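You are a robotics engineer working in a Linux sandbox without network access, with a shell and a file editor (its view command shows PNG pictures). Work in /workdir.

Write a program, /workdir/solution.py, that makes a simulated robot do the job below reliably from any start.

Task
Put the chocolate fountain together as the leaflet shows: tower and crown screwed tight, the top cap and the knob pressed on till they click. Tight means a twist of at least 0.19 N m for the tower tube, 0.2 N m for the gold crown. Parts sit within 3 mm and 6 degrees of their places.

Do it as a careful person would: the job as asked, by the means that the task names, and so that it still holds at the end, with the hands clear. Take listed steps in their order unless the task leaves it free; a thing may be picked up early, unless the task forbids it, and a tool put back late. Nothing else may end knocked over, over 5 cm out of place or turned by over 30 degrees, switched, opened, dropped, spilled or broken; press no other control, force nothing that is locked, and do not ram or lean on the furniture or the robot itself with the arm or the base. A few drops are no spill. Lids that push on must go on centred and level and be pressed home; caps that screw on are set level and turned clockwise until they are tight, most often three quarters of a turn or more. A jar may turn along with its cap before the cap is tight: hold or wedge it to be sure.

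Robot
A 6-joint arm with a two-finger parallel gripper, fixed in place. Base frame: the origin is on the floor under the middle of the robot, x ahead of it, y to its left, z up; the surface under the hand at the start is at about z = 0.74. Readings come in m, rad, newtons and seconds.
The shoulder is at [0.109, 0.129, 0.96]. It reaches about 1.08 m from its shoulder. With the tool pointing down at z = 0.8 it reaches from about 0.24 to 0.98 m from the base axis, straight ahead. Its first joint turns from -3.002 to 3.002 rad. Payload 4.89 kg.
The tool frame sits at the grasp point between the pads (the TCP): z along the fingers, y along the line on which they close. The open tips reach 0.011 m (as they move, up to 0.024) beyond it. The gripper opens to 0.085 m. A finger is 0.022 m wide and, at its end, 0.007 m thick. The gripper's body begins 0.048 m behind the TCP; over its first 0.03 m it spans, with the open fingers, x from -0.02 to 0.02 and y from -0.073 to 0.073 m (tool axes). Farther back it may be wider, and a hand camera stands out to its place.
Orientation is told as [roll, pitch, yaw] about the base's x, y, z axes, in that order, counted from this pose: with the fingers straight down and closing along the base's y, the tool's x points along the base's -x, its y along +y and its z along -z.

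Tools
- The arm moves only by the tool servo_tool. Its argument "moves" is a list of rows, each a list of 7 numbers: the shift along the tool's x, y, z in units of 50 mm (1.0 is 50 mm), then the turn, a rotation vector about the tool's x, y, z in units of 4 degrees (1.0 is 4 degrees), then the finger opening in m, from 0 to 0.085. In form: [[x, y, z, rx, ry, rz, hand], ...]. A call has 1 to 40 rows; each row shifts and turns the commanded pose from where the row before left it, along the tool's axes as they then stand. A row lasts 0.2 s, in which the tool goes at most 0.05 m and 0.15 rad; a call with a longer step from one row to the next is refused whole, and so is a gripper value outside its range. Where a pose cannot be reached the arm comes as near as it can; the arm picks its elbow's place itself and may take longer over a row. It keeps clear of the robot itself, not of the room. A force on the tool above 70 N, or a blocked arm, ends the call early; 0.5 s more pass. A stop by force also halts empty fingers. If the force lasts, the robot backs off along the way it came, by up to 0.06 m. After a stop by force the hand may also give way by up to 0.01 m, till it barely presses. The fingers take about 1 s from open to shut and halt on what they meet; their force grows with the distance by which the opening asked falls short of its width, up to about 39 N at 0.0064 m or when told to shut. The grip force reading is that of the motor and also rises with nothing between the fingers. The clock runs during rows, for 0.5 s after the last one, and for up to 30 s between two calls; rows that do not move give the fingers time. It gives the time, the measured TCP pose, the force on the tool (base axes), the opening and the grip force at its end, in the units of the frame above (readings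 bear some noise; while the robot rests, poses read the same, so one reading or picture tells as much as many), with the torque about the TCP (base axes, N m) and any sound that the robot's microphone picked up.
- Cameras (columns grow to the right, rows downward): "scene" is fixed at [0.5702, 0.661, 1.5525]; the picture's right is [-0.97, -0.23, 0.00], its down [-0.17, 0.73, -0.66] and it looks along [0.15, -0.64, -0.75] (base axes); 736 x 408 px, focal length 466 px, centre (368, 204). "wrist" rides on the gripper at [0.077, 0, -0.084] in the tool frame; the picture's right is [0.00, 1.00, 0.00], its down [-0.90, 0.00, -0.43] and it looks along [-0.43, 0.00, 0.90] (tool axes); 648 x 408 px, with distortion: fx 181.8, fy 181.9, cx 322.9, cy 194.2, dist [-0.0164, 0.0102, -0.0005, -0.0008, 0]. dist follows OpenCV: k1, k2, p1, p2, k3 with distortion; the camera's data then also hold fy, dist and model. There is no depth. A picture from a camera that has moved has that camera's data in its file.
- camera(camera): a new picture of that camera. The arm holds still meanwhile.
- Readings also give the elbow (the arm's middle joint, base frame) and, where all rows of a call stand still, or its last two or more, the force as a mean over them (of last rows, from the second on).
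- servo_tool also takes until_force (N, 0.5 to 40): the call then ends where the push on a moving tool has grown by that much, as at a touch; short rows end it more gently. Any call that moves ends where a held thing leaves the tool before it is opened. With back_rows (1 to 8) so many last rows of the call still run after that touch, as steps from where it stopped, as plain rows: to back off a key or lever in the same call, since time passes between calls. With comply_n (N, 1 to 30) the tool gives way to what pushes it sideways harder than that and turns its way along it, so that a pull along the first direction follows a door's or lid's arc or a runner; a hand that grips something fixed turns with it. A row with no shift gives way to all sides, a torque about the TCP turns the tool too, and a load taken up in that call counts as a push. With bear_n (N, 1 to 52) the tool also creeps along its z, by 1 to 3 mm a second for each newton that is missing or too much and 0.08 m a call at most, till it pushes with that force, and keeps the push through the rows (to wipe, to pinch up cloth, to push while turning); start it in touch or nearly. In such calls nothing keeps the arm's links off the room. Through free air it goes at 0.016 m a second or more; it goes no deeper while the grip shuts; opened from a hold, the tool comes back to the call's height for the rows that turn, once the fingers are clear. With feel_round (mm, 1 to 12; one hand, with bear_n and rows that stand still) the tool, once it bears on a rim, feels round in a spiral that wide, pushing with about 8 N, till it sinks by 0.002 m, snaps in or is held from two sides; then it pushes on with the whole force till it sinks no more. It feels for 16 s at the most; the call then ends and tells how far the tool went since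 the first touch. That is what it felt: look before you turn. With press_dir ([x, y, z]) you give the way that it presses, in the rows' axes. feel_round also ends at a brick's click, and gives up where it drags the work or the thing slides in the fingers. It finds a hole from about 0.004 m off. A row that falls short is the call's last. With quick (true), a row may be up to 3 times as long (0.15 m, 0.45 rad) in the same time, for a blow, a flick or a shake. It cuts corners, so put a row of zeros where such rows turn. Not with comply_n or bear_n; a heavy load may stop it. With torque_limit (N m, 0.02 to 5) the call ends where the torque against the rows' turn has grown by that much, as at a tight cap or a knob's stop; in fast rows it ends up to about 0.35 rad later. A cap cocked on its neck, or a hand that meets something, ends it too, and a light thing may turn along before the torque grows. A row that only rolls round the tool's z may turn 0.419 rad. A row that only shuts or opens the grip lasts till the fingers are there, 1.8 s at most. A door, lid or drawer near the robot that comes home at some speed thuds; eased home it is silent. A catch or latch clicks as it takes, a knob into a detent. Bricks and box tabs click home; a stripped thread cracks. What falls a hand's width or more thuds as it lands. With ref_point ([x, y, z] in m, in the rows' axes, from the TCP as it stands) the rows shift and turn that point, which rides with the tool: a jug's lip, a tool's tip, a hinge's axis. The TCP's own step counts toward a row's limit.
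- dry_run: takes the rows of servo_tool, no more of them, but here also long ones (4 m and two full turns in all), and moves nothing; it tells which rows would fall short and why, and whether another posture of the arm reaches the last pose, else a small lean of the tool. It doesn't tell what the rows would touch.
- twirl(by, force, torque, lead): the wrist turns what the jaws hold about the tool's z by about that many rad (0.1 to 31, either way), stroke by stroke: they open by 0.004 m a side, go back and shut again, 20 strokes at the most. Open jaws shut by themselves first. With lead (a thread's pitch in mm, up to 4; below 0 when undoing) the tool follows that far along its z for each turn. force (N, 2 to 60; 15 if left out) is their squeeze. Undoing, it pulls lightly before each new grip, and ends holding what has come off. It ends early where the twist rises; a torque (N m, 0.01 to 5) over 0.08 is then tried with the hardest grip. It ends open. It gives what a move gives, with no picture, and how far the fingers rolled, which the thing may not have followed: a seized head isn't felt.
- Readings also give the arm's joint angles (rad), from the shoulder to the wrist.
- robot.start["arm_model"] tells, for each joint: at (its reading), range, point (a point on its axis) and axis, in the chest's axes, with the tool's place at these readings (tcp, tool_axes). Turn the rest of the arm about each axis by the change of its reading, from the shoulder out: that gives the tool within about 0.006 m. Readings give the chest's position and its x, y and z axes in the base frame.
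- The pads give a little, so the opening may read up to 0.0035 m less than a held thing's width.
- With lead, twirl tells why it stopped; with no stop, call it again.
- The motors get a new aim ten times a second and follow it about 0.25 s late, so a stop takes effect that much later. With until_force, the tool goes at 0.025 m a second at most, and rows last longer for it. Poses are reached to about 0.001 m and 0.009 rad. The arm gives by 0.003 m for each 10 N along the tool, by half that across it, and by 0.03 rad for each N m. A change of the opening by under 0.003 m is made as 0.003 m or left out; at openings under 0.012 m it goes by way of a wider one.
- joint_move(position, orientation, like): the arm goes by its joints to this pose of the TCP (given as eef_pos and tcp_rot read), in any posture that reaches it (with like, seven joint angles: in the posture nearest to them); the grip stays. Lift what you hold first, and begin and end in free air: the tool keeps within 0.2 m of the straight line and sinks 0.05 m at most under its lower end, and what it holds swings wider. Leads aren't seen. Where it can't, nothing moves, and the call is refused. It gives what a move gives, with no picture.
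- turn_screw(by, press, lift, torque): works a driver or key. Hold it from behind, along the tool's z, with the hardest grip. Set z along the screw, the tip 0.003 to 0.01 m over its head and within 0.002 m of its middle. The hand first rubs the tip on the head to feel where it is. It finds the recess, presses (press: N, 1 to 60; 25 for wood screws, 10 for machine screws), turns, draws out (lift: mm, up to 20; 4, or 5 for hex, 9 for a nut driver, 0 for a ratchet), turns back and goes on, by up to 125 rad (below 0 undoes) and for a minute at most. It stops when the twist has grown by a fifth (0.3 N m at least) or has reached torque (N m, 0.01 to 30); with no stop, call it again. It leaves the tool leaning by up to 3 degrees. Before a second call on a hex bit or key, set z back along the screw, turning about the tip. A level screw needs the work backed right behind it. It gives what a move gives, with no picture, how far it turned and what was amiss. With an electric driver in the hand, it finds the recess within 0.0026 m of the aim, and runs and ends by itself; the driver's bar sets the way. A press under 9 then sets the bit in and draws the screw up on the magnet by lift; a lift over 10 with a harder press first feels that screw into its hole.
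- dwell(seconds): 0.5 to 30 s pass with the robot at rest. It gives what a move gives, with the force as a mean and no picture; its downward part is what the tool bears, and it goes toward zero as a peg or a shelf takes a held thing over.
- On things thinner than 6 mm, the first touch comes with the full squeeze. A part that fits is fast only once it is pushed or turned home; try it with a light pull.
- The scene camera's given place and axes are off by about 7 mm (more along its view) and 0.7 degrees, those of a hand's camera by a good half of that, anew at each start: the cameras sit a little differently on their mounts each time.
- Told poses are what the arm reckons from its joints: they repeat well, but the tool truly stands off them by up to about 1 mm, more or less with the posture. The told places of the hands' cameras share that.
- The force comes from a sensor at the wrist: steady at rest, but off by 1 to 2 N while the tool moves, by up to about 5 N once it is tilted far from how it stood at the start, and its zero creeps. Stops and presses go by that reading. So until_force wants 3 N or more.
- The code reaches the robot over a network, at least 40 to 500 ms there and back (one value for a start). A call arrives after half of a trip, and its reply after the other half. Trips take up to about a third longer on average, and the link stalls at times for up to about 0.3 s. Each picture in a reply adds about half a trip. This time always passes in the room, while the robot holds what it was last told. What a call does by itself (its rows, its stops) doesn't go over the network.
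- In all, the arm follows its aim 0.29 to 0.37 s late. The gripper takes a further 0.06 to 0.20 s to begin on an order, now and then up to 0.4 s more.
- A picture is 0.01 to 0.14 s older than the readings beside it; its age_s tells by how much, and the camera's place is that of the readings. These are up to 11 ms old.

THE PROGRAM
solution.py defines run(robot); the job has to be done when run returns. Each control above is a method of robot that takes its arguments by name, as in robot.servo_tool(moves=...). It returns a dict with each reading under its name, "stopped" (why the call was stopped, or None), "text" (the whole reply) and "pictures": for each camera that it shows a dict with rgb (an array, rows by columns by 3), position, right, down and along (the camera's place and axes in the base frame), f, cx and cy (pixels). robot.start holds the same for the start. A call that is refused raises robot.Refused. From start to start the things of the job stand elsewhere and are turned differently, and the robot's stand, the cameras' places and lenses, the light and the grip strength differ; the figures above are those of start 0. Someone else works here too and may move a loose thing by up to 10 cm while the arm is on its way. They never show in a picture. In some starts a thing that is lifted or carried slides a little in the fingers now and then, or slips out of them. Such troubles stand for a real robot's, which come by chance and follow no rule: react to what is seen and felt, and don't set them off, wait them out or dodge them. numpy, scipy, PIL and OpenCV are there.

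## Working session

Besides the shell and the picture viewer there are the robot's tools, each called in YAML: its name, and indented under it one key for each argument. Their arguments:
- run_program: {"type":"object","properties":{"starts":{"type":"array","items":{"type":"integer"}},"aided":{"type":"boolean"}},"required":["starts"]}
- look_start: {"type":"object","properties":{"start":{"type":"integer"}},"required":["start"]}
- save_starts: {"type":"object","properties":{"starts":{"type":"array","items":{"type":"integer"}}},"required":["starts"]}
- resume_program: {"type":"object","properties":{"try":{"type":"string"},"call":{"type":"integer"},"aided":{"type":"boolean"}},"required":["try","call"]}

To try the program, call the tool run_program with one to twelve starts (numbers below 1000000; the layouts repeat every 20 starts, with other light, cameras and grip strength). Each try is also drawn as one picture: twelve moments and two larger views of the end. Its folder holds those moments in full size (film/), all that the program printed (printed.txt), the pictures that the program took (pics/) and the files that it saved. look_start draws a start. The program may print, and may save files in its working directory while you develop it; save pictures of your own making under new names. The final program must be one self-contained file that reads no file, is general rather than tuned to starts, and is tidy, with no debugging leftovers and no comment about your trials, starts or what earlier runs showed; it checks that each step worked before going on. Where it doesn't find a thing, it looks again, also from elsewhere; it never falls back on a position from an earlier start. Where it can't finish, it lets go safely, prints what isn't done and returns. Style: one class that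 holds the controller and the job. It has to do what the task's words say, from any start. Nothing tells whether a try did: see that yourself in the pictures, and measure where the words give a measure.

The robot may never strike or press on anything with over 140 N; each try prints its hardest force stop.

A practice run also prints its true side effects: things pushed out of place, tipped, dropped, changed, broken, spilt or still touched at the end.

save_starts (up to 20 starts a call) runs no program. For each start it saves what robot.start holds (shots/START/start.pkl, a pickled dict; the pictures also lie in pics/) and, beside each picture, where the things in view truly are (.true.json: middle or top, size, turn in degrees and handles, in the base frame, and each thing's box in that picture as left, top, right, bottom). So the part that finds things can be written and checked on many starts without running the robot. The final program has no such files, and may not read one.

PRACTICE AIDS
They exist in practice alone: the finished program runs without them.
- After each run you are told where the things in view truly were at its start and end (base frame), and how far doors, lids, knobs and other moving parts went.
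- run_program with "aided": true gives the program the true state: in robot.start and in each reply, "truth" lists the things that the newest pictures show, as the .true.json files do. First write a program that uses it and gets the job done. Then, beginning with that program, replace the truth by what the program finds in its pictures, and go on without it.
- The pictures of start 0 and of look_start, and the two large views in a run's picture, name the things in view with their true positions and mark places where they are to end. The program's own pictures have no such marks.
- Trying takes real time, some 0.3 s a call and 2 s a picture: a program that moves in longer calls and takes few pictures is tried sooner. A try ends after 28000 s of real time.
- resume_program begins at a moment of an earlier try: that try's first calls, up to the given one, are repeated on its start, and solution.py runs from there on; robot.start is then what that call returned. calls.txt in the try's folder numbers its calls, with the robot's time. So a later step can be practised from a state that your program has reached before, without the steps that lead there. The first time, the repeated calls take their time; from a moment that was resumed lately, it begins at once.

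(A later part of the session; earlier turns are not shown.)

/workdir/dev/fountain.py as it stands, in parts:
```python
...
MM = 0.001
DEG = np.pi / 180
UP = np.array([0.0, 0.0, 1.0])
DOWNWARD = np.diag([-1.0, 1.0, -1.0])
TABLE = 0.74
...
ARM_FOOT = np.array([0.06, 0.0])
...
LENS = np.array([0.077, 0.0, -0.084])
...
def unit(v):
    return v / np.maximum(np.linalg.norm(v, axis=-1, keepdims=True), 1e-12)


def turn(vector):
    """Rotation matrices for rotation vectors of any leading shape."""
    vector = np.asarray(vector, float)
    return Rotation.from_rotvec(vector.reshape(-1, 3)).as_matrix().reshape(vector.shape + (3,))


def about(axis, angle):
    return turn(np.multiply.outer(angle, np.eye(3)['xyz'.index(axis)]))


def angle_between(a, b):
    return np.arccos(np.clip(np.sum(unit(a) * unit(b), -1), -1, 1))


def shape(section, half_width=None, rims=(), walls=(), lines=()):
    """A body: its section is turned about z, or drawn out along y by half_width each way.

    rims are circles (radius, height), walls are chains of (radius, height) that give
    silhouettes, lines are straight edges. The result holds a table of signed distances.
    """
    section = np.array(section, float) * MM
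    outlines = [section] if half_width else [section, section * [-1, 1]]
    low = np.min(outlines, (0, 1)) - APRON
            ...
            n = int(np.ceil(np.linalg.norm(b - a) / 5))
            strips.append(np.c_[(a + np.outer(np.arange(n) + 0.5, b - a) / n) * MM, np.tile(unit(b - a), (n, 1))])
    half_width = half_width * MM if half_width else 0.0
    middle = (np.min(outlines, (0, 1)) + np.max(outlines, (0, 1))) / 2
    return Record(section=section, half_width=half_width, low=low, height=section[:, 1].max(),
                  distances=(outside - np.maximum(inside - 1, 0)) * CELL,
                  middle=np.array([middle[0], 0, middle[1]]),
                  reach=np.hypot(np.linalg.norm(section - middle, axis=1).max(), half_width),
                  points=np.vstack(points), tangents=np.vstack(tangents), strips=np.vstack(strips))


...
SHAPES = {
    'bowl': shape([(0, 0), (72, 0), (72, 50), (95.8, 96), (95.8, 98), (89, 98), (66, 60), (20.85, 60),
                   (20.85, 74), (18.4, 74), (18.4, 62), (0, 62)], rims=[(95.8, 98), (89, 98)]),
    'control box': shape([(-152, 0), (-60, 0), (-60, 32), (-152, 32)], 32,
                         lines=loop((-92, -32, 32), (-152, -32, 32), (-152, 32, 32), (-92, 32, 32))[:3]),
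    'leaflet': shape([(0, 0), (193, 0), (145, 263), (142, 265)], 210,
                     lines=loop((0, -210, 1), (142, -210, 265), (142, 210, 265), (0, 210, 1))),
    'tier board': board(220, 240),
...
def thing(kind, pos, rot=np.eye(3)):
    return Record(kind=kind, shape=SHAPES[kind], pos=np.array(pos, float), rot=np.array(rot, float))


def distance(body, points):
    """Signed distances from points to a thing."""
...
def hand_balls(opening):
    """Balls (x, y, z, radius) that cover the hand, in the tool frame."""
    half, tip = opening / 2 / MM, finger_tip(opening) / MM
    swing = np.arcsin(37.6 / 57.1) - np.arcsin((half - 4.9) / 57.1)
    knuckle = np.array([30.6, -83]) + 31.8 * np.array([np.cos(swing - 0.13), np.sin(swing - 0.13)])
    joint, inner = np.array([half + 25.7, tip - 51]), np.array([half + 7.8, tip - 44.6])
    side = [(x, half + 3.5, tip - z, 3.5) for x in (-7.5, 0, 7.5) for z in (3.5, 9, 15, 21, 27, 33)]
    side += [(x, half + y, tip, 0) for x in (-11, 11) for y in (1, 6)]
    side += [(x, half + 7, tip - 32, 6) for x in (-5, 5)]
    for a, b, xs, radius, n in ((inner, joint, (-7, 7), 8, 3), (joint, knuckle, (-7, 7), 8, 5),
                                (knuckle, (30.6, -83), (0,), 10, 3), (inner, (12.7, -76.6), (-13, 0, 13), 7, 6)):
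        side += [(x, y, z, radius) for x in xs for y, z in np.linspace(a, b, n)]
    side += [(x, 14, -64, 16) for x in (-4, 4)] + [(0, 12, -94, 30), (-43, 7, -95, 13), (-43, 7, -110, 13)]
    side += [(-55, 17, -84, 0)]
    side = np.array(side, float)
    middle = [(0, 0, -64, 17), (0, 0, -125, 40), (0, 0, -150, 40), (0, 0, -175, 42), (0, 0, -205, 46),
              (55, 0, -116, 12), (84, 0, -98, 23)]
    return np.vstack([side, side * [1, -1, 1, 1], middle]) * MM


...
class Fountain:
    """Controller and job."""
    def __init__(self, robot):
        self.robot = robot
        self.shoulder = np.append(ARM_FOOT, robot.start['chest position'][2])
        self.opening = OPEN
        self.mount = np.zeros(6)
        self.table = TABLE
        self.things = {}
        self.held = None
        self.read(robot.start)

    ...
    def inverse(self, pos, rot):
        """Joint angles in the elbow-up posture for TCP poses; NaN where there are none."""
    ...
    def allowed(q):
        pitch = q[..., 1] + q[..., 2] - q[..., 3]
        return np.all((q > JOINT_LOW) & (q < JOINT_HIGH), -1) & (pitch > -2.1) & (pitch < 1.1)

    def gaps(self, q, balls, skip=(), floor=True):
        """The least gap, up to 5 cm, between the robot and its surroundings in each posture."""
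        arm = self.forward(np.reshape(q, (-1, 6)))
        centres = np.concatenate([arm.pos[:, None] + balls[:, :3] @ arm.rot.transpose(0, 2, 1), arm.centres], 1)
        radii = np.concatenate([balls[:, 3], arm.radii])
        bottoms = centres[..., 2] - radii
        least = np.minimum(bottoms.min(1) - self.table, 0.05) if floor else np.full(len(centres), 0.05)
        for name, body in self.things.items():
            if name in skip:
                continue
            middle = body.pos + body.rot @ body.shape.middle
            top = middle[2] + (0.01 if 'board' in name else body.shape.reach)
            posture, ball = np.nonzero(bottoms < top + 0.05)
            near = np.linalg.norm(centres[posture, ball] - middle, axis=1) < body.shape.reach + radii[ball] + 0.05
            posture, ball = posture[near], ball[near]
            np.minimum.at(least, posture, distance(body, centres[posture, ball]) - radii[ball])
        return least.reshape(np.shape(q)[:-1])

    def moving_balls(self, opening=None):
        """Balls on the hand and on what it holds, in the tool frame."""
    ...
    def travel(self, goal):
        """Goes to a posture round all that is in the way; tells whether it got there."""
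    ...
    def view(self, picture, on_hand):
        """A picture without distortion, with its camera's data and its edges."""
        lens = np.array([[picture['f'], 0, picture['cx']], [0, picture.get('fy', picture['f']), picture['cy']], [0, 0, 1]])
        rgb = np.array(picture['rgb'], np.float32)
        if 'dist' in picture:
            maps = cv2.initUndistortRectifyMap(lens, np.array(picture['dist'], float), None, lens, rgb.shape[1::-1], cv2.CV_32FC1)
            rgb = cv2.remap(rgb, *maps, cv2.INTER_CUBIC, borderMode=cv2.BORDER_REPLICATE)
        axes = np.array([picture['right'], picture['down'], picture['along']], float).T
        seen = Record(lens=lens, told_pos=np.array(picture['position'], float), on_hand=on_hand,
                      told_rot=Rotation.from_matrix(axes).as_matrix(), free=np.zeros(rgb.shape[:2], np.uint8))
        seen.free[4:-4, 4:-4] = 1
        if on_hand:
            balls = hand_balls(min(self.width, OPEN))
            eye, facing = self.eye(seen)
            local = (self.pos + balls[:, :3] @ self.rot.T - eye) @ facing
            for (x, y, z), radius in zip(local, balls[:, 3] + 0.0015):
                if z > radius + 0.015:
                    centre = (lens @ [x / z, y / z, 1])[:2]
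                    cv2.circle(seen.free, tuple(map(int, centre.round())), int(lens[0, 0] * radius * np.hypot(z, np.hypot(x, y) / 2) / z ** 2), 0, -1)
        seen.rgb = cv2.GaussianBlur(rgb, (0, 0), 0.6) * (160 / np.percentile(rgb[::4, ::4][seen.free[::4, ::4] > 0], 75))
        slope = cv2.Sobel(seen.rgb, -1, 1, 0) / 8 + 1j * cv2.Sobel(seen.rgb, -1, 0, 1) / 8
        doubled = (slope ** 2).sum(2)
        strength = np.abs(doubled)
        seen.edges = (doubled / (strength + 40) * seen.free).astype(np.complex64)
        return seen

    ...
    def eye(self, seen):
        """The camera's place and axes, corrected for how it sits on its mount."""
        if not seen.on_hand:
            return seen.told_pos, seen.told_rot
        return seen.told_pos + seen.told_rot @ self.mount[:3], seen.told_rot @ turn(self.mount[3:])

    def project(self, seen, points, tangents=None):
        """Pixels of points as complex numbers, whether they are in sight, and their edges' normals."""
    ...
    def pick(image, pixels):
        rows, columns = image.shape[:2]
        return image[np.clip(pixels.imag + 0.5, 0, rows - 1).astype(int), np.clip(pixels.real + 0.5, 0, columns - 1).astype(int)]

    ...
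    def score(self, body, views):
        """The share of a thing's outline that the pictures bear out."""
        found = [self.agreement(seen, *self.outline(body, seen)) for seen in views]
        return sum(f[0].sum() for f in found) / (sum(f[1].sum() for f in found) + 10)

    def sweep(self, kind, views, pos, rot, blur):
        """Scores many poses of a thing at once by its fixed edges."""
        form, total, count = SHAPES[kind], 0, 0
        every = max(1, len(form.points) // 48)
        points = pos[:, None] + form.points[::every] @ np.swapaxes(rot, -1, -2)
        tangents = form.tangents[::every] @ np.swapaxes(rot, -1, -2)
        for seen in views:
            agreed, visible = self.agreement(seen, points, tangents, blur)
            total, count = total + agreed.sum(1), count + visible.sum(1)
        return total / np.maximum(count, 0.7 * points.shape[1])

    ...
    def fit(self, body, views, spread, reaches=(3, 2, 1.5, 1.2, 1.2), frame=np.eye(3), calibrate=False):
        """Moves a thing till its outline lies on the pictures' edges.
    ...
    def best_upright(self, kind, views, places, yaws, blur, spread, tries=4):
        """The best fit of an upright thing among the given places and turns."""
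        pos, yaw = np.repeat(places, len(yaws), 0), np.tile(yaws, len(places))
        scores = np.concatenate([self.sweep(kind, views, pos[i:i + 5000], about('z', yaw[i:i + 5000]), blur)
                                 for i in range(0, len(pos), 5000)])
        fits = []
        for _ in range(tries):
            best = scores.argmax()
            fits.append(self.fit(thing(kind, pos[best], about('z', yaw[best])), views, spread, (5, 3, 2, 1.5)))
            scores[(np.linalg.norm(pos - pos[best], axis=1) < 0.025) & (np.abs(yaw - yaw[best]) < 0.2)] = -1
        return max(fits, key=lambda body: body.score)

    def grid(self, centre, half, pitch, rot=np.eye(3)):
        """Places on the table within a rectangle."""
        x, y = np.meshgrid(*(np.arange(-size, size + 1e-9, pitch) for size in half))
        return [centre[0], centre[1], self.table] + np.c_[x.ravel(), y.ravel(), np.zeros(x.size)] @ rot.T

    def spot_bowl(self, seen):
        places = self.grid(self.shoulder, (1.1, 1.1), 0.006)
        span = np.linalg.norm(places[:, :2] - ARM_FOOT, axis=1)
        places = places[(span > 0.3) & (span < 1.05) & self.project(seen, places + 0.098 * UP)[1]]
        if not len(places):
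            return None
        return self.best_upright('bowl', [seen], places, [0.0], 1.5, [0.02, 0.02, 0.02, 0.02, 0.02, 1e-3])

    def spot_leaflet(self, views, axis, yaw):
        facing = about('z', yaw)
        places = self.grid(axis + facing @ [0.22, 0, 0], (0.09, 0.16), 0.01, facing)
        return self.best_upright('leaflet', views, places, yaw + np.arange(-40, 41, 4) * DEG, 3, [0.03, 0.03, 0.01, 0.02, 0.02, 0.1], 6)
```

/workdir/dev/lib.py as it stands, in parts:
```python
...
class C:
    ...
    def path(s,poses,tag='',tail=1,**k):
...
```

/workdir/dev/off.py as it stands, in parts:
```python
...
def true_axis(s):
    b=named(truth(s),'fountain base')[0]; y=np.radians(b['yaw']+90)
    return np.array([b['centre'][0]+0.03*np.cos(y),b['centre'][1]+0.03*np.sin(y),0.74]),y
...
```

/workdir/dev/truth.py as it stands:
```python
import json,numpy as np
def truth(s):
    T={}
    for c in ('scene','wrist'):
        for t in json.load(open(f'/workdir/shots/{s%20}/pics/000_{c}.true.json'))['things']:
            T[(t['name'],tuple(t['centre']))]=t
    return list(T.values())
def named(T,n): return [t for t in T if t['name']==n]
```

View /tmp/v/a.png

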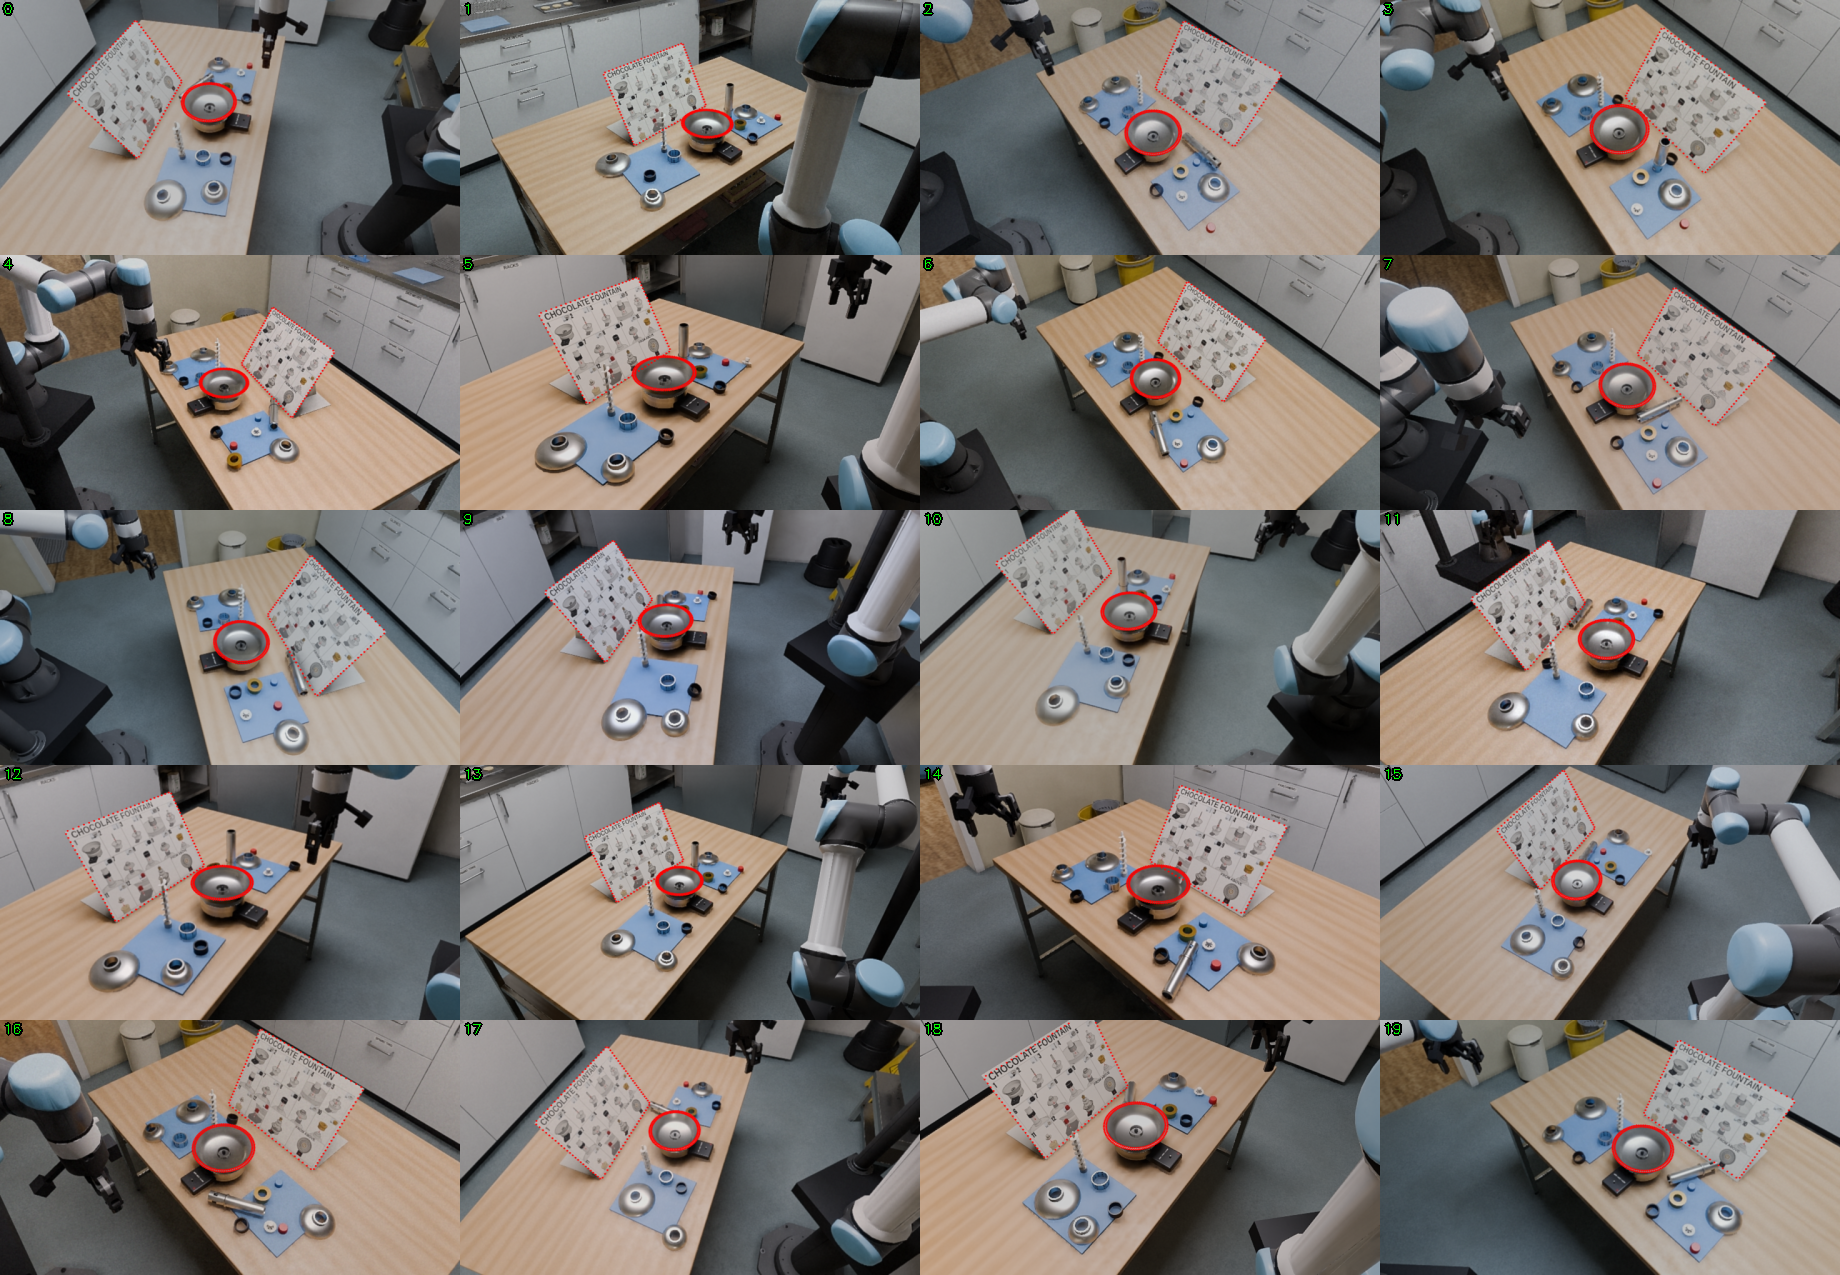

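View /tmp/v/b.png

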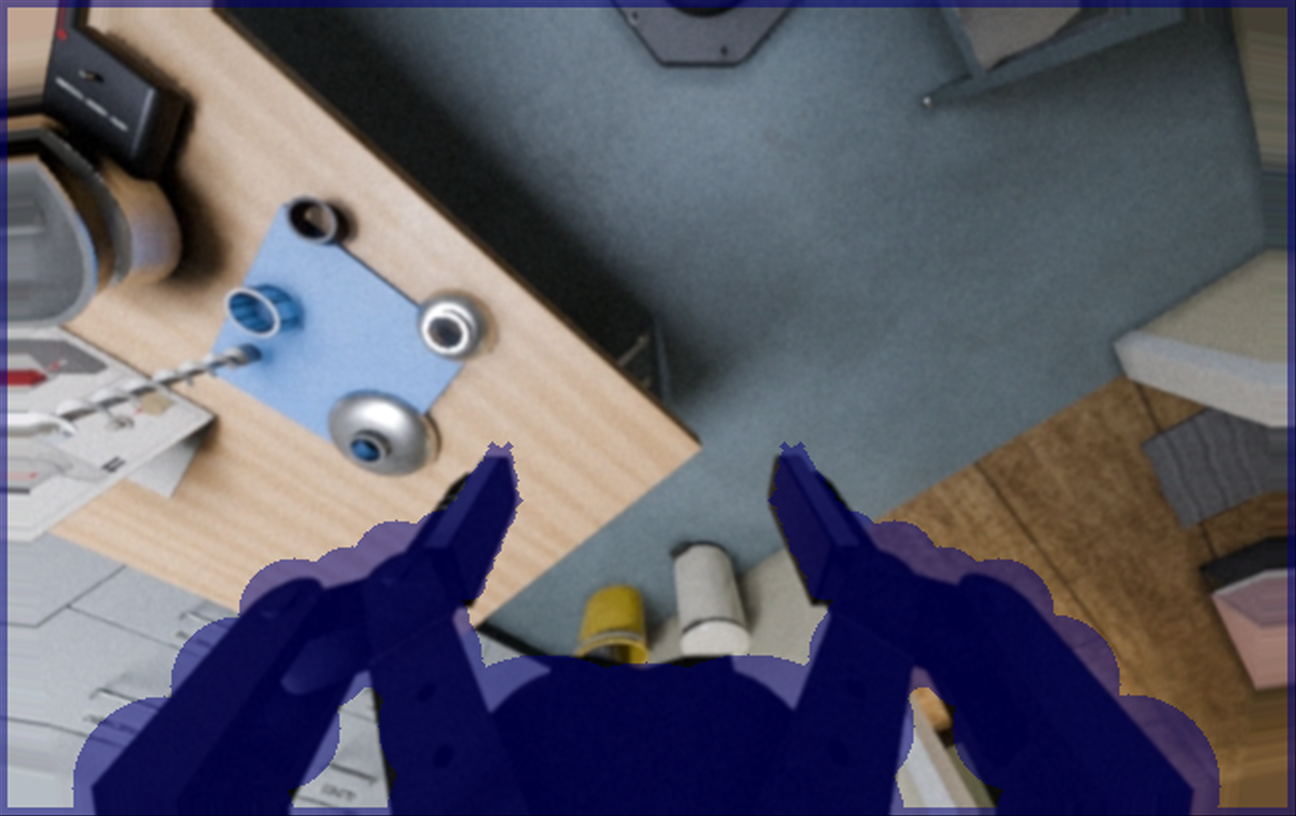

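```bash
cd /workdir; python - <<'E'
s=open('dev/fountain.py').read()
s=s.replace("""    side += [(x, half + 7, tip - 32, 6) for x in (-5, 5)]
""","""    side += [(x, half + 7, tip - z, radius) for x in (-5, 5) for z, radius in ((20, 5), (31, 6))]
""")
s=s.replace("""        if 'dist' in picture:
            maps = cv2.initUndistortRectifyMap(lens, np.array(picture['dist'], float), None, lens, rgb.shape[1::-1], cv2.CV_32FC1)
            rgb = cv2.remap(rgb, *maps, cv2.INTER_CUBIC, borderMode=cv2.BORDER_REPLICATE)
""","""        free = np.pad(np.ones((rgb.shape[0] - 2, rgb.shape[1] - 2), np.uint8), 1)
        if 'dist' in picture:
            maps = cv2.initUndistortRectifyMap(lens, np.array(picture['dist'], float), None, lens, rgb.shape[1::-1], cv2.CV_32FC1)
            rgb = cv2.remap(rgb, *maps, cv2.INTER_CUBIC, borderMode=cv2.BORDER_REPLICATE)
            free = cv2.remap(free, *maps, cv2.INTER_NEAREST)
            free[[0, -1]] = free[:, [0, -1]] = 0
""")
s=s.replace("free=np.zeros(rgb.shape[:2], np.uint8))\n        seen.free[4:-4, 4:-4] = 1\n","free=free)\n")
s=s.replace("        seen.rgb = cv2.GaussianBlur(","        seen.free = cv2.erode(seen.free, np.ones((5, 5), np.uint8))\n        seen.rgb = cv2.GaussianBlur(")
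s=s.replace("        self.table = TABLE\n","        self.table = TABLE\n        self.floor = TABLE + 0.19\n")
s=s.replace("np.minimum(bottoms.min(1) - self.table, 0.05) if floor else np.full(len(centres), 0.05)","np.minimum(bottoms.min(1) - self.floor, 0.05)").replace("skip=(), floor=True):","skip=()):")
i=s.index("    def spot_leaflet")
s=s[:i]+'''    def spot_leaflet(self, views):
        yaws = np.arange(0, 360, 4) * DEG
        offsets = self.grid((0.22, 0), (0.09, 0.17), 0.012)
        places = self.things['bowl'].pos * [1, 1, 0] + offsets @ about('z', -yaws)
        return self.best_upright('leaflet', views, places, yaws[:, None], 3, [0.03, 0.03, 0.01, 0.02, 0.02, 0.1], 8)

    def spot_box(self, views):
        """The control box, which is the dark thing at the foot of the bowl."""
        pos, turns = self.things['bowl'].pos, about('z', np.arange(0, 360, 2) * DEG)
        top = self.grid((-0.128, 0), (0.016, 0.024), 0.008) + [0, 0, 0.032 - self.table]
        light = count = 0
        for seen in views:
            pixels, visible = self.project(seen, pos + top @ turns.transpose(0, 2, 1))
            light, count = light + (self.pick(seen.rgb, pixels).mean(2) * visible).sum(1), count + visible.sum(1)
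        scores = self.sweep('control box', views, np.tile(pos, (len(turns), 1)), turns, 1) - (light + 160) / (count + 1) / 160
        return self.fit(thing('control box', pos, turns[scores.argmax()]), views, [0.003, 0.003, 1e-4, 1e-4, 1e-4, 0.05])

    def peer(self, target, span, earlier=(), liked=None, skip=()):
        """Takes the hand camera to about span from a point and returns its view, or None.

        It looks from above if it can, and from another side than the earlier views did.
        liked is the tool's preferred turn.
        """
        rot = about('z', np.arange(0, 360, 15) * DEG)[:, None] @ DOWNWARD @ about('y', np.array([0, 15, 30, 45, 60, -20]) * DEG)
        rot = np.vstack([rot.reshape(-1, 3, 3), self.rot[None]] + ([] if liked is None else [liked[None]]))
        rays = np.array([(-np.tan(e * DEG), np.tan(s * DEG), 1) for e in (12, 24) for s in (0, -22, 22)])
        rays = np.vstack([unit(rays) * size for size in (1, 1.2, 1.5)])
        rot, rays = np.repeat(rot, len(rays), 0), np.tile(rays, (len(rot), 1))
        back = -np.einsum('nij,nj->ni', rot, rays) * span
        q = self.inverse(target + back - rot @ LENS, rot)
        cost = np.square(np.maximum(angle_between(back, UP) - 0.3, 0) / 0.35) + 4 * (np.linalg.norm(rays, axis=1) - 1)
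        cost += 0.5 * np.abs(rays[:, 1]) + np.abs(q - self.joints) @ [0.5, 0.5, 0.5, 0.5, 0.5, 0.4]
        if liked is not None:
            cost += 6 * Rotation.from_matrix(liked.T @ rot).magnitude()
        for seen in earlier:
            cost += np.square(np.maximum(0.7 - angle_between(back, self.eye(seen)[0] - target), 0) / 0.25)
        order = np.flatnonzero(self.allowed(q))
        balls = self.moving_balls()
        for batch in np.array_split(order[np.argsort(cost[order])], len(order) // 60 + 1):
            sight = target + back[batch, None] * np.linspace(0.15, 1, 30)[:, None]
            clear = self.gaps(q[batch], balls) > 0.015
            for name, body in self.things.items():
                if name not in skip:
                    clear &= distance(body, sight).min(1, initial=1) > 0.006
            for k in batch[clear][:3]:
                if self.travel(q[k]):
                    return self.look()
        return None

    def calibrate(self):
        """Measures the bowl from all round, and with it how the hand camera sits."""
        bowl, views = self.things['bowl'], []
        facing = about('z', np.arctan2(*(bowl.pos[1::-1] - ARM_FOOT[::-1])))
        for yaw, lean in ((0, 35), (-80, 0), (0, -20), (80, 0), (150, 0)):
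            seen = self.peer(bowl.pos + 0.098 * UP, 0.23, liked=facing @ about('z', yaw * DEG) @ DOWNWARD @ about('y', lean * DEG))
            views += [seen] if seen else []
        places = self.grid(bowl.pos, (0.12, 0.12), 0.004)
        bowl = self.best_upright('bowl', views, places, 0.0, 3, [0.02, 0.02, 0.002, 1e-4, 1e-4, 1e-4])
        self.things['bowl'] = self.fit(bowl, views, [0.02, 0.02, 0.002, 1e-4, 1e-4, 1e-4], (6, 6, 4, 3, 2, 1.5, 1.2, 1.2), calibrate=True)
        return views

    def overview(self):
        """Views of the table on both sides of the base."""
        box = self.things['control box']
        spots = [(-0.06, 0.16), (-0.06, 0.33), (0.1, 0.33), (0.1, 0.16), (0.1, -0.15), (0.1, -0.32), (-0.06, -0.32), (-0.06, -0.15)]
        views = [self.peer(box.pos + box.rot @ [x, y, 0.02], 0.3, skip=self.things.keys() - {'leaflet'}) for x, y in spots]
        return [seen for seen in views if seen]
'''
s=s.replace("""        pos, yaw = np.repeat(places, len(yaws), 0), np.tile(yaws, len(places))
""","""        pos, yaw = np.broadcast_arrays(places, np.asarray(yaws, float)[..., None])
        pos, yaw = pos.reshape(-1, 3), yaw.reshape(-1, 3)[:, 0]
""").replace("[seen], places, [0.0], 1.5","[seen], places, 0.0, 1.5")
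open('dev/fountain.py','w').write(s)
E
cat > dev/harness.py <<'E'
import sys,pickle,time; sys.path.insert(0,'/workdir/dev')
from fountain import *
class Dev(Fountain):
    n=0; verbose=False; truth=None; tag=''
    def read(s,reply):
        super().read(reply)
        if reply.get('truth'):
            s.truth=reply['truth']
        if s.verbose or reply.get('stopped') or 'heard' in reply.get('text','') or 'out of reach' in reply.get('text',''): s.show()
    def show(s,tag=''):
        o=s.reply; extra=[l for l in o['text'].split('\n') if l.split(':')[0] not in ('time_s','eef_pos','tcp_rot','contact_force','torque','gripper_width','gripper_force','joint angles','elbow','chest position','chest axes',"joints allow a turn about the tool's z of")]
        print(tag or s.tag,'t',o['time_s'],'p',o['eef_pos'],'F',o['contact_force'],'T',o['torque'],'w',o['gripper_width'],o['gripper_force'],'|',extra,flush=True)
    def view(s,picture,on_hand):
        seen=super().view(picture,on_hand); seen.n=s.n
        pic=dict(picture); rgb=pic.pop('rgb')
        cv2.imwrite('v%03d.png'%s.n,rgb[:,:,::-1])
        pickle.dump(dict(pic=pic,on_hand=on_hand,pos=s.pos,rot=s.rot,width=s.width,truth=s.reply.get('truth'),tag=s.tag,mount=s.mount.copy(),time=s.reply['time_s'],
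            things={k:(b.kind,b.pos,b.rot) for k,b in s.things.items()},held=s.held and (s.held.kind,s.held.pos,s.held.rot)),open('v%03d.pkl'%s.n,'wb'))
        s.n+=1
        return seen
E
cat > solution.py <<'E'
import sys; sys.path.insert(0,'/workdir/dev')
from harness import *
KIND={'auger':'auger','tower tube':'tube','pierced guard ring':'guard','large fountain tier':'large tier','middle fountain tier':'middle tier','small fountain tier':'small tier','black spacer':'spacer','gold crown':'crown','white top cap':'cap','red knob':'knob'}
def run(robot):
    t0=time.time(); F=Dev(robot); T=[t for t in robot.start['truth'] if t['name'] in KIND]
    T=list({(t['name'],tuple(t['centre'])):t for t in T}.values())
    F.tag='scene'; v=F.view(robot.start['pictures']['scene'],False)
    F.things['bowl']=F.spot_bowl(v); F.things['leaflet']=F.spot_leaflet([v])
    F.tag='cal'; V=F.calibrate(); b=F.things['bowl']
    F.things['control box']=c=F.spot_box(V)
    print('bowl',b.pos.round(4),round(b.score,2),'mount',(F.mount*1e3).round(1),'box',np.degrees(np.arctan2(c.rot[1,0],c.rot[0,0])).round(1),round(c.score,2))
    F.tag='over'; V+=F.overview(); print('t',F.reply['time_s'],len(V),round(time.time()-t0))
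    for i,t in enumerate(T):
        k=KIND[t['name']]
        if t['tilt']<45: F.things[i.__str__()]=thing(k,[*t['centre'][:2],t['centre'][2]-SHAPES[k].height/2])
    F.floor=0.79
    T.sort(key=lambda t:np.arctan2(t['centre'][1],t['centre'][0]))
    for t in T:
        k=KIND[t['name']]; F.tag='close %s %.3f %.3f'%(k,*t['centre'][:2]); P=np.array(t['centre']); W=[]
        own=[n for n,b in F.things.items() if np.linalg.norm(b.pos[:2]-P[:2])<0.001]
        for j in range(2):
            w=F.peer(P,0.2 if k in('auger','tube') else 0.17,W,skip=own)
            if w: W.append(w)
            else: print('no view',k)
    print('t',F.reply['time_s'],F.n,round(time.time()-t0))
E
cat > dev/sim.py <<'E'
# kinematic stand-in for offline planning checks
import sys; sys.path.insert(0,'/workdir/dev')
from off import *
class Kin(Fake):
    def __init__(s,st):
        super().__init__(st); s.F=Fountain(s); s.t=0; s.rep=dict(s.start); s.p=s.F.pos.copy(); s.R=s.F.rot.copy(); s.w=0.085; s.log=[]
    def out(s):
        q=s.F.inverse(s.p,s.R)
        return dict(s.start,time_s=round(s.t,1),eef_pos=list(s.p),tcp_rot=list(Rotation.from_matrix(s.R@DOWNWARD).as_euler('xyz')),gripper_width=s.w,**{'joint angles':list(np.insert(q,2,0))})
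    def servo_tool(s,moves,**k):
        for m in moves:
            m=np.array(m); assert np.linalg.norm(m[:3])<=1.0001 and (np.linalg.norm(m[3:6])*4*DEG<=0.15 or np.abs(m[:5]).max()<1e-9),m
            s.p=s.p+s.R@m[:3]*0.05; s.R=s.R@turn(m[3:6]*4*DEG); s.w=m[6]; s.t+=0.2
        s.t+=0.5
        return s.out()
    def camera(s,camera): return s.out()
E
cat > /tmp/t2.py <<'E'
import sys; sys.path.insert(0,'/workdir/dev')
from sim import *
for s in range(20):
    r=Kin(s); F=Fountain(r); t=time.time()
    v=F.view(r.start['pictures']['scene'],False); F.things['bowl']=b=F.spot_bowl(v); A,y=true_axis(s)
    F.things['leaflet']=L=F.spot_leaflet([v]); rel=about('z',y).T@(L.pos-A); t1=time.time()-t
    log=[]
    def look():
        e=F.pos+F.rot@LENS; log.append(np.round(about('z',y).T@(e-A)*100).astype(int).tolist()+[int(np.degrees(angle_between(F.rot[:,2],-UP)))]); return v
    F.look=look
    V=F.calibrate(); F.things['bowl']=thing('bowl',A); F.things['control box']=thing('control box',A,about('z',y)); tc=r.t
    F.overview()
    print(s,np.round(rel*1e3),round(L.score,2),round(t1,1),round(time.time()-t,1),'sim',round(tc),round(r.t),len(log)); 
    if s in (0,11,13,19): print(log)
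E
python /tmp/t2.py
```

```text
0 [196.  17.  -1.] 0.77 0.5 0.8 sim 14 28 13
[[-2, -1, 32, 14], [9, 4, 30, 0], [-11, 0, 29, 19], [-8, -3, 30, 0], [5, -3, 32, 0], [0, 14, 31, 0], [0, 33, 31, 0], [8, 33, 32, 14], [8, 16, 32, 14], [9, -14, 32, 14], [9, -31, 32, 15], [-3, -37, 31, 0], [-2, -19, 31, 0]]
1 [166.  20.   3.] 0.79 0.4 0.7 sim 14 28 13
2 [234.  10.   4.] 0.66 0.4 0.7 sim 15 28 13
3 [158. -31.  10.] 0.77 0.4 0.8 sim 15 29 13
4 [188. -14.   6.] 0.81 0.5 0.8 sim 14 29 13
5 [-215.  174.    0.] 0.89 0.4 0.8 sim 14 29 13
6 [194.   7.  22.] 0.84 0.4 0.8 sim 15 29 13
7 [191. -44.  -5.] 0.66 0.4 0.8 sim 15 28 13
8 [183. -42.   8.] 0.75 0.5 0.9 sim 14 27 13
9 [161. -46.   9.] 0.83 0.5 0.9 sim 14 28 13
10 [ 230. -111.   17.] 0.75 0.4 0.8 sim 15 29 13
11 [221. -16. -13.] 0.75 0.5 1.0 sim 14 27 13
[[11, -3, 33, 0], [0, -6, 34, 0], [14, -5, 31, 20], [12, -1, 33, 0], [-3, 4, 34, 0], [-5, 15, 32, 14], [-1, 23, 36, 30], [10, 31, 32, 14], [9, 22, 31, 0], [7, -9, 31, 0], [6, -27, 31, 0], [-5, -33, 32, 14], [-5, -16, 32, 14]]
12 [208.  45.  -0.] 0.81 0.5 0.9 sim 14 28 13
13 [-246.   -2.   -7.] 0.9 0.5 0.9 sim 15 28 13
[[-5, 0, 33, 14], [-1, 4, 32, 0], [-13, 3, 29, 19], [-11, -1, 31, 0], [2, -4, 32, 0], [0, 13, 31, 0], [0, 32, 31, 0], [8, 33, 32, 14], [9, 17, 32, 14], [9, -14, 32, 15], [4, -23, 36, 29], [-6, -30, 32, 15], [-4, -21, 31, 0]]
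14 [-240.  109.   -2.] 0.83 0.5 0.9 sim 14 29 13
15 [ 169. -131.   -2.] 0.61 0.5 0.9 sim 14 27 13
16 [236.   7.  -6.] 0.72 0.4 0.8 sim 14 28 13
17 [194.  45. -14.] 0.78 0.4 0.8 sim 15 29 13
18 [207. -21.   2.] 0.52 0.4 0.8 sim 15 28 13
19 [168. -69.  26.] 0.75 0.4 0.8 sim 15 28 13
[[-10, -1, 33, 0], [0, 4, 34, 0], [-13, 2, 31, 19], [-10, -2, 33, 0], [3, -4, 34, 0], [-1, 13, 31, 0], [0, 31, 31, 0], [8, 33, 32, 14], [9, 17, 32, 14], [9, -14, 32, 14], [7, -29, 38, 29], [-7, -31, 32, 14], [-2, -20, 31, 0]]
```

```bash
cd /workdir; python - <<'E'
s=open('dev/fountain.py').read()
s=s.replace("def shape(section, half_width=None, rims=(), walls=(), lines=()):","def shape(section, half_width=None, rims=(), walls=(), lines=(), colour=None, spots=()):")
s=s.replace("strips=np.vstack(strips))","strips=np.vstack(strips),\n                  colour=colour, spots=np.reshape(spots, (-1, 3)) * MM)")
s=s.replace("""(142, 210, 265), (0, 210, 1))),""","""(142, 210, 265), (0, 210, 1)), colour='white',
                     spots=[(142 * k, y, 265 * k) for k in (0.04, 0.35, 0.65, 0.96) for y in (-200, -100, 0, 100, 200)]),""")
s=s.replace("""(-92, 32, 32))[:3]),""","""(-92, 32, 32))[:3],
                         colour='black', spots=list(product((-144, -132, -120), (-24, -12, 12, 24), (32,)))),""")
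s=s.replace("""        return seen

    def look(""","""        red, green, blue = np.moveaxis(seen.rgb + 8, 2, 0)
        light, warmth = seen.rgb.mean(2), (red - blue) / (red + blue)
        seen.colours = {'white': ramp(np.abs(warmth - 0.01), 0.11, 0.06) * ramp(light, 90, 130),
                        'black': ramp(light, 95, 55), 'blue': ramp(warmth, -0.04, -0.12)}
        return seen

    def look(""")
s=s.replace("def angle_between(",'''def ramp(value, zero, one):
    return np.clip((value - zero) / (one - zero), 0, 1)


def angle_between(''')
s=s.replace("""        return sum(f[0].sum() for f in found) / (sum(f[1].sum() for f in found) + 10)
""","""        edges = sum(f[0].sum() for f in found) / (sum(f[1].sum() for f in found) + 10)
        return edges * self.colouring(body.shape, views, body.pos[None], body.rot[None])[0]

    def colouring(self, form, views, pos, rot):
        \"\"\"How well the pictures show a thing's colour at many poses, from 0.2 to 1.\"\"\"
        if not form.colour:
            return np.ones(len(pos))
        spots, total, count = pos[:, None] + form.spots @ np.swapaxes(rot, -1, -2), 0, 0
        for seen in views:
            pixels, visible = self.project(seen, spots)
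            total, count = total + (self.pick(seen.colours[form.colour], pixels) * visible).sum(1), count + visible.sum(1)
        return 0.2 + 0.8 * total / np.maximum(count, len(form.spots))
""")
s=s.replace("return total / np.maximum(count, 0.7 * points.shape[1])","return total / np.maximum(count, 0.9 * points.shape[1]) * self.colouring(form, views, pos, rot)")
i=s.index("    def spot_box"); j=s.index("    def peer")
s=s[:i]+'''    def spot_box(self, views):
        return self.best_upright('control box', views, self.things['bowl'].pos, np.arange(0, 360, 2) * DEG, 1,
                                 [0.003, 0.003, 1e-4, 1e-4, 1e-4, 0.05])

'''+s[j:]
s=s.replace("views, spread, (5, 3, 2, 1.5)))","views, spread, (2 * blur + 2, 2 * blur + 2, blur + 2, 3, 2, 1.5)))")
open('dev/fountain.py','w').write(s)
E
python /tmp/t2.py | grep -v '^\['
```

```text
0 [196.  17.  -1.] 0.74 0.5 1.0 sim 14 28 13
1 [166.  20.   3.] 0.72 0.4 0.9 sim 15 29 13
2 [218.   2.  16.] 0.69 0.5 0.9 sim 14 27 13
3 [158. -32.  10.] 0.66 0.5 0.9 sim 15 29 13
4 [188. -14.   5.] 0.75 0.5 1.0 sim 15 29 13
5 [175. -24.   5.] 0.68 0.5 0.9 sim 15 29 13
6 [194.   7.  22.] 0.76 0.5 0.9 sim 15 29 13
7 [176. -51.   7.] 0.69 0.5 0.9 sim 15 29 13
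8 [183. -42.   8.] 0.66 0.5 0.9 sim 14 28 13
9 [161. -46.   9.] 0.8 0.5 1.0 sim 14 27 13
10 [ 230. -111.   17.] 0.74 0.5 1.0 sim 15 29 13
11 [222. -16. -13.] 0.72 0.5 0.9 sim 14 27 13
12 [208.  45.  -0.] 0.74 0.5 0.9 sim 14 28 13
13 [165. -33.   1.] 0.7 0.5 0.9 sim 16 29 13
14 [153.  -4.  12.] 0.69 0.5 0.9 sim 14 29 13
15 [ 160. -122.   14.] 0.69 0.5 0.9 sim 14 27 13
16 [218.  -3.   7.] 0.71 0.4 0.9 sim 14 28 13
17 [194.  45. -14.] 0.75 0.5 0.9 sim 14 28 13
18 [192.  -3.  22.] 0.65 0.5 0.9 sim 14 28 13
19 [168. -69.  27.] 0.69 0.4 0.9 sim 15 29 13
```

run_program:
  starts: [0,4,13]
  aided: true

```text
start 0: the program ran to its end; ended at 86 s after 70 calls; force stops 0; side effects: none; picture: runs/014_start0/film.png
truly, at the start (base frame, m): fountain base middle [0.774, -0.048, 0.789], turned -90.0 degrees; auger middle [0.85, 0.145, 0.837], turned -86.0 degrees; pierced guard ring middle [0.778, 0.14, 0.761], turned -86.0 degrees; large fountain tier middle [0.851, 0.307, 0.764], turned -27.0 degrees; black spacer middle [0.704, 0.126, 0.759], turned -111.0 degrees; middle fountain tier middle [0.853, -0.378, 0.764], turned 61.0 degrees; black spacer middle [0.689, -0.178, 0.757], turned 92.0 degrees; small fountain tier middle [0.711, 0.251, 0.765], turned -86.0 degrees; tower tube middle [0.902, -0.195, 0.765], turned 56.0 degrees; gold crown middle [0.778, -0.214, 0.761], turned -90.0 degrees; white top cap middle [0.743, -0.334, 0.761], turned -4.0 degrees; red knob middle [0.716, -0.403, 0.749], turned -166.0 degrees; blue peg board middle [0.79, -0.276, 0.752], turned -90.0 degrees; blue tier board middle [0.785, 0.216, 0.751], turned -86.0 degrees
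truly, at the end (base frame, m): fountain base middle [0.774, -0.048, 0.789], turned -90.0 degrees; auger middle [0.85, 0.145, 0.837], turned -86.0 degrees; pierced guard ring middle [0.778, 0.14, 0.761], turned -86.0 degrees; large fountain tier middle [0.851, 0.307, 0.764], turned -27.0 degrees; black spacer middle [0.704, 0.126, 0.759], turned -111.0 degrees; middle fountain tier middle [0.853, -0.378, 0.764], turned 61.0 degrees; black spacer middle [0.689, -0.178, 0.757], turned 92.0 degrees; small fountain tier middle [0.711, 0.251, 0.765], turned -86.0 degrees; tower tube middle [0.902, -0.195, 0.765], turned 56.0 degrees; red knob middle [0.716, -0.403, 0.749], turned -166.0 degrees; blue tier board middle [0.785, 0.216, 0.751], turned -86.0 degrees; fountain leaflet middle [1.086, -0.033, 0.873], turned -92.0 degrees
bowl [ 0.8035 -0.048   0.7403] 0.75 mount [-1.7  1.3 -6.   4.  -2.   6.5] box -0.7 0.18
t 33.2 13 35
t 85.8 36 87

start 4: the program ran to its end; ended at 113 s after 70 calls; force stops 0; side effects: none; picture: runs/014_start4/film.png
truly, at the start (base frame, m): fountain base middle [0.331, -0.678, 0.789], turned -133.0 degrees; auger middle [0.529, -0.614, 0.837], turned -132.0 degrees; pierced guard ring middle [0.452, -0.562, 0.761], turned -48.0 degrees; large fountain tier middle [0.653, -0.501, 0.763], turned -104.0 degrees; black spacer middle [0.409, -0.497, 0.759], turned -13.0 degrees; middle fountain tier middle [0.146, -0.983, 0.763], turned -77.0 degrees; black spacer middle [0.154, -0.731, 0.758], turned -109.0 degrees; small fountain tier middle [0.49, -0.393, 0.765], turned 164.0 degrees; tower tube middle [0.318, -0.911, 0.763], turned -69.0 degrees; gold crown middle [0.042, -0.832, 0.758], turned -136.0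 degrees; white top cap middle [0.197, -0.869, 0.761], turned 123.0 degrees; red knob middle [0.108, -0.808, 0.757], turned -124.0 degrees
truly, at the end (base frame, m): fountain base middle [0.331, -0.678, 0.789], turned -133.0 degrees; auger middle [0.529, -0.614, 0.837], turned -132.0 degrees; pierced guard ring middle [0.452, -0.562, 0.761], turned -48.0 degrees; large fountain tier middle [0.653, -0.501, 0.763], turned -104.0 degrees; black spacer middle [0.409, -0.497, 0.759], turned -13.0 degrees; middle fountain tier middle [0.146, -0.983, 0.763], turned -77.0 degrees; black spacer middle [0.154, -0.731, 0.758], turned -109.0 degrees; small fountain tier middle [0.49, -0.393, 0.765], turned 164.0 degrees; tower tube middle [0.318, -0.911, 0.763], turned -69.0 degrees; gold crown middle [0.042, -0.832, 0.758], turned -136.0 degrees; white top cap middle [0.197, -0.869, 0.761], turned 123.0 degrees; red knob middle [0.108, -0.808, 0.757], turned -124.0 degrees; blue tier board middle [0.535, -0.518, 0.751], turned -132.0 degrees
bowl [ 0.3527 -0.698   0.7395] 0.83 mount [-3.1  1.5 -4.3  4.   3.9  5.2] box -42.8 0.19
t 41.5 13 43
t 112.8 36 104

start 13: the program ran to its end; ended at 115 s after 70 calls; force stops 0; side effects: none; picture: runs/014_start13/film.png
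truly, at the start (base frame, m): fountain base middle [0.422, -0.693, 0.789], turned -137.0 degrees; auger middle [0.574, -0.629, 0.837], turned -135.0 degrees; pierced guard ring middle [0.539, -0.532, 0.761], turned 107.0 degrees; large fountain tier middle [0.716, -0.496, 0.763], turned -168.0 degrees; black spacer middle [0.451, -0.511, 0.759], turned 152.0 degrees; middle fountain tier middle [0.254, -0.968, 0.764], turned 172.0 degrees; black spacer middle [0.248, -0.722, 0.757], turned -111.0 degrees; small fountain tier middle [0.55, -0.375, 0.762], turned 135.0 degrees; tower tube middle [0.344, -0.858, 0.834], turned -135.0 degrees; gold crown middle [0.293, -0.807, 0.761], turned -135.0 degrees; white top cap middle [0.197, -0.826, 0.761], turned 48.0 degrees; red knob middle [0.125, -0.846, 0.757], turned 53.0 degrees
truly, at the end (base frame, m): fountain base middle [0.422, -0.693, 0.789], turned -137.0 degrees; auger middle [0.574, -0.629, 0.837], turned -135.0 degrees; pierced guard ring middle [0.539, -0.532, 0.761], turned 107.0 degrees; large fountain tier middle [0.716, -0.496, 0.763], turned -168.0 degrees; middle fountain tier middle [0.254, -0.968, 0.764], turned 172.0 degrees; small fountain tier middle [0.55, -0.375, 0.762], turned 135.0 degrees; tower tube middle [0.344, -0.858, 0.834], turned -135.0 degrees; gold crown middle [0.293, -0.807, 0.761], turned -135.0 degrees; white top cap middle [0.187, -0.879, 0.761], turned 47.0 degrees; red knob middle [0.125, -0.846, 0.757], turned 53.0 degrees; blue tier board middle [0.584, -0.533, 0.751], turned -135.0 degrees
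bowl [ 0.4406 -0.7175  0.7442] 0.54 mount [ -0.7  -5.2  -2.9 -14.2  12.7  -5.5] box -47.2 0.23
t 44.3 13 43
t 114.2 36 102
```

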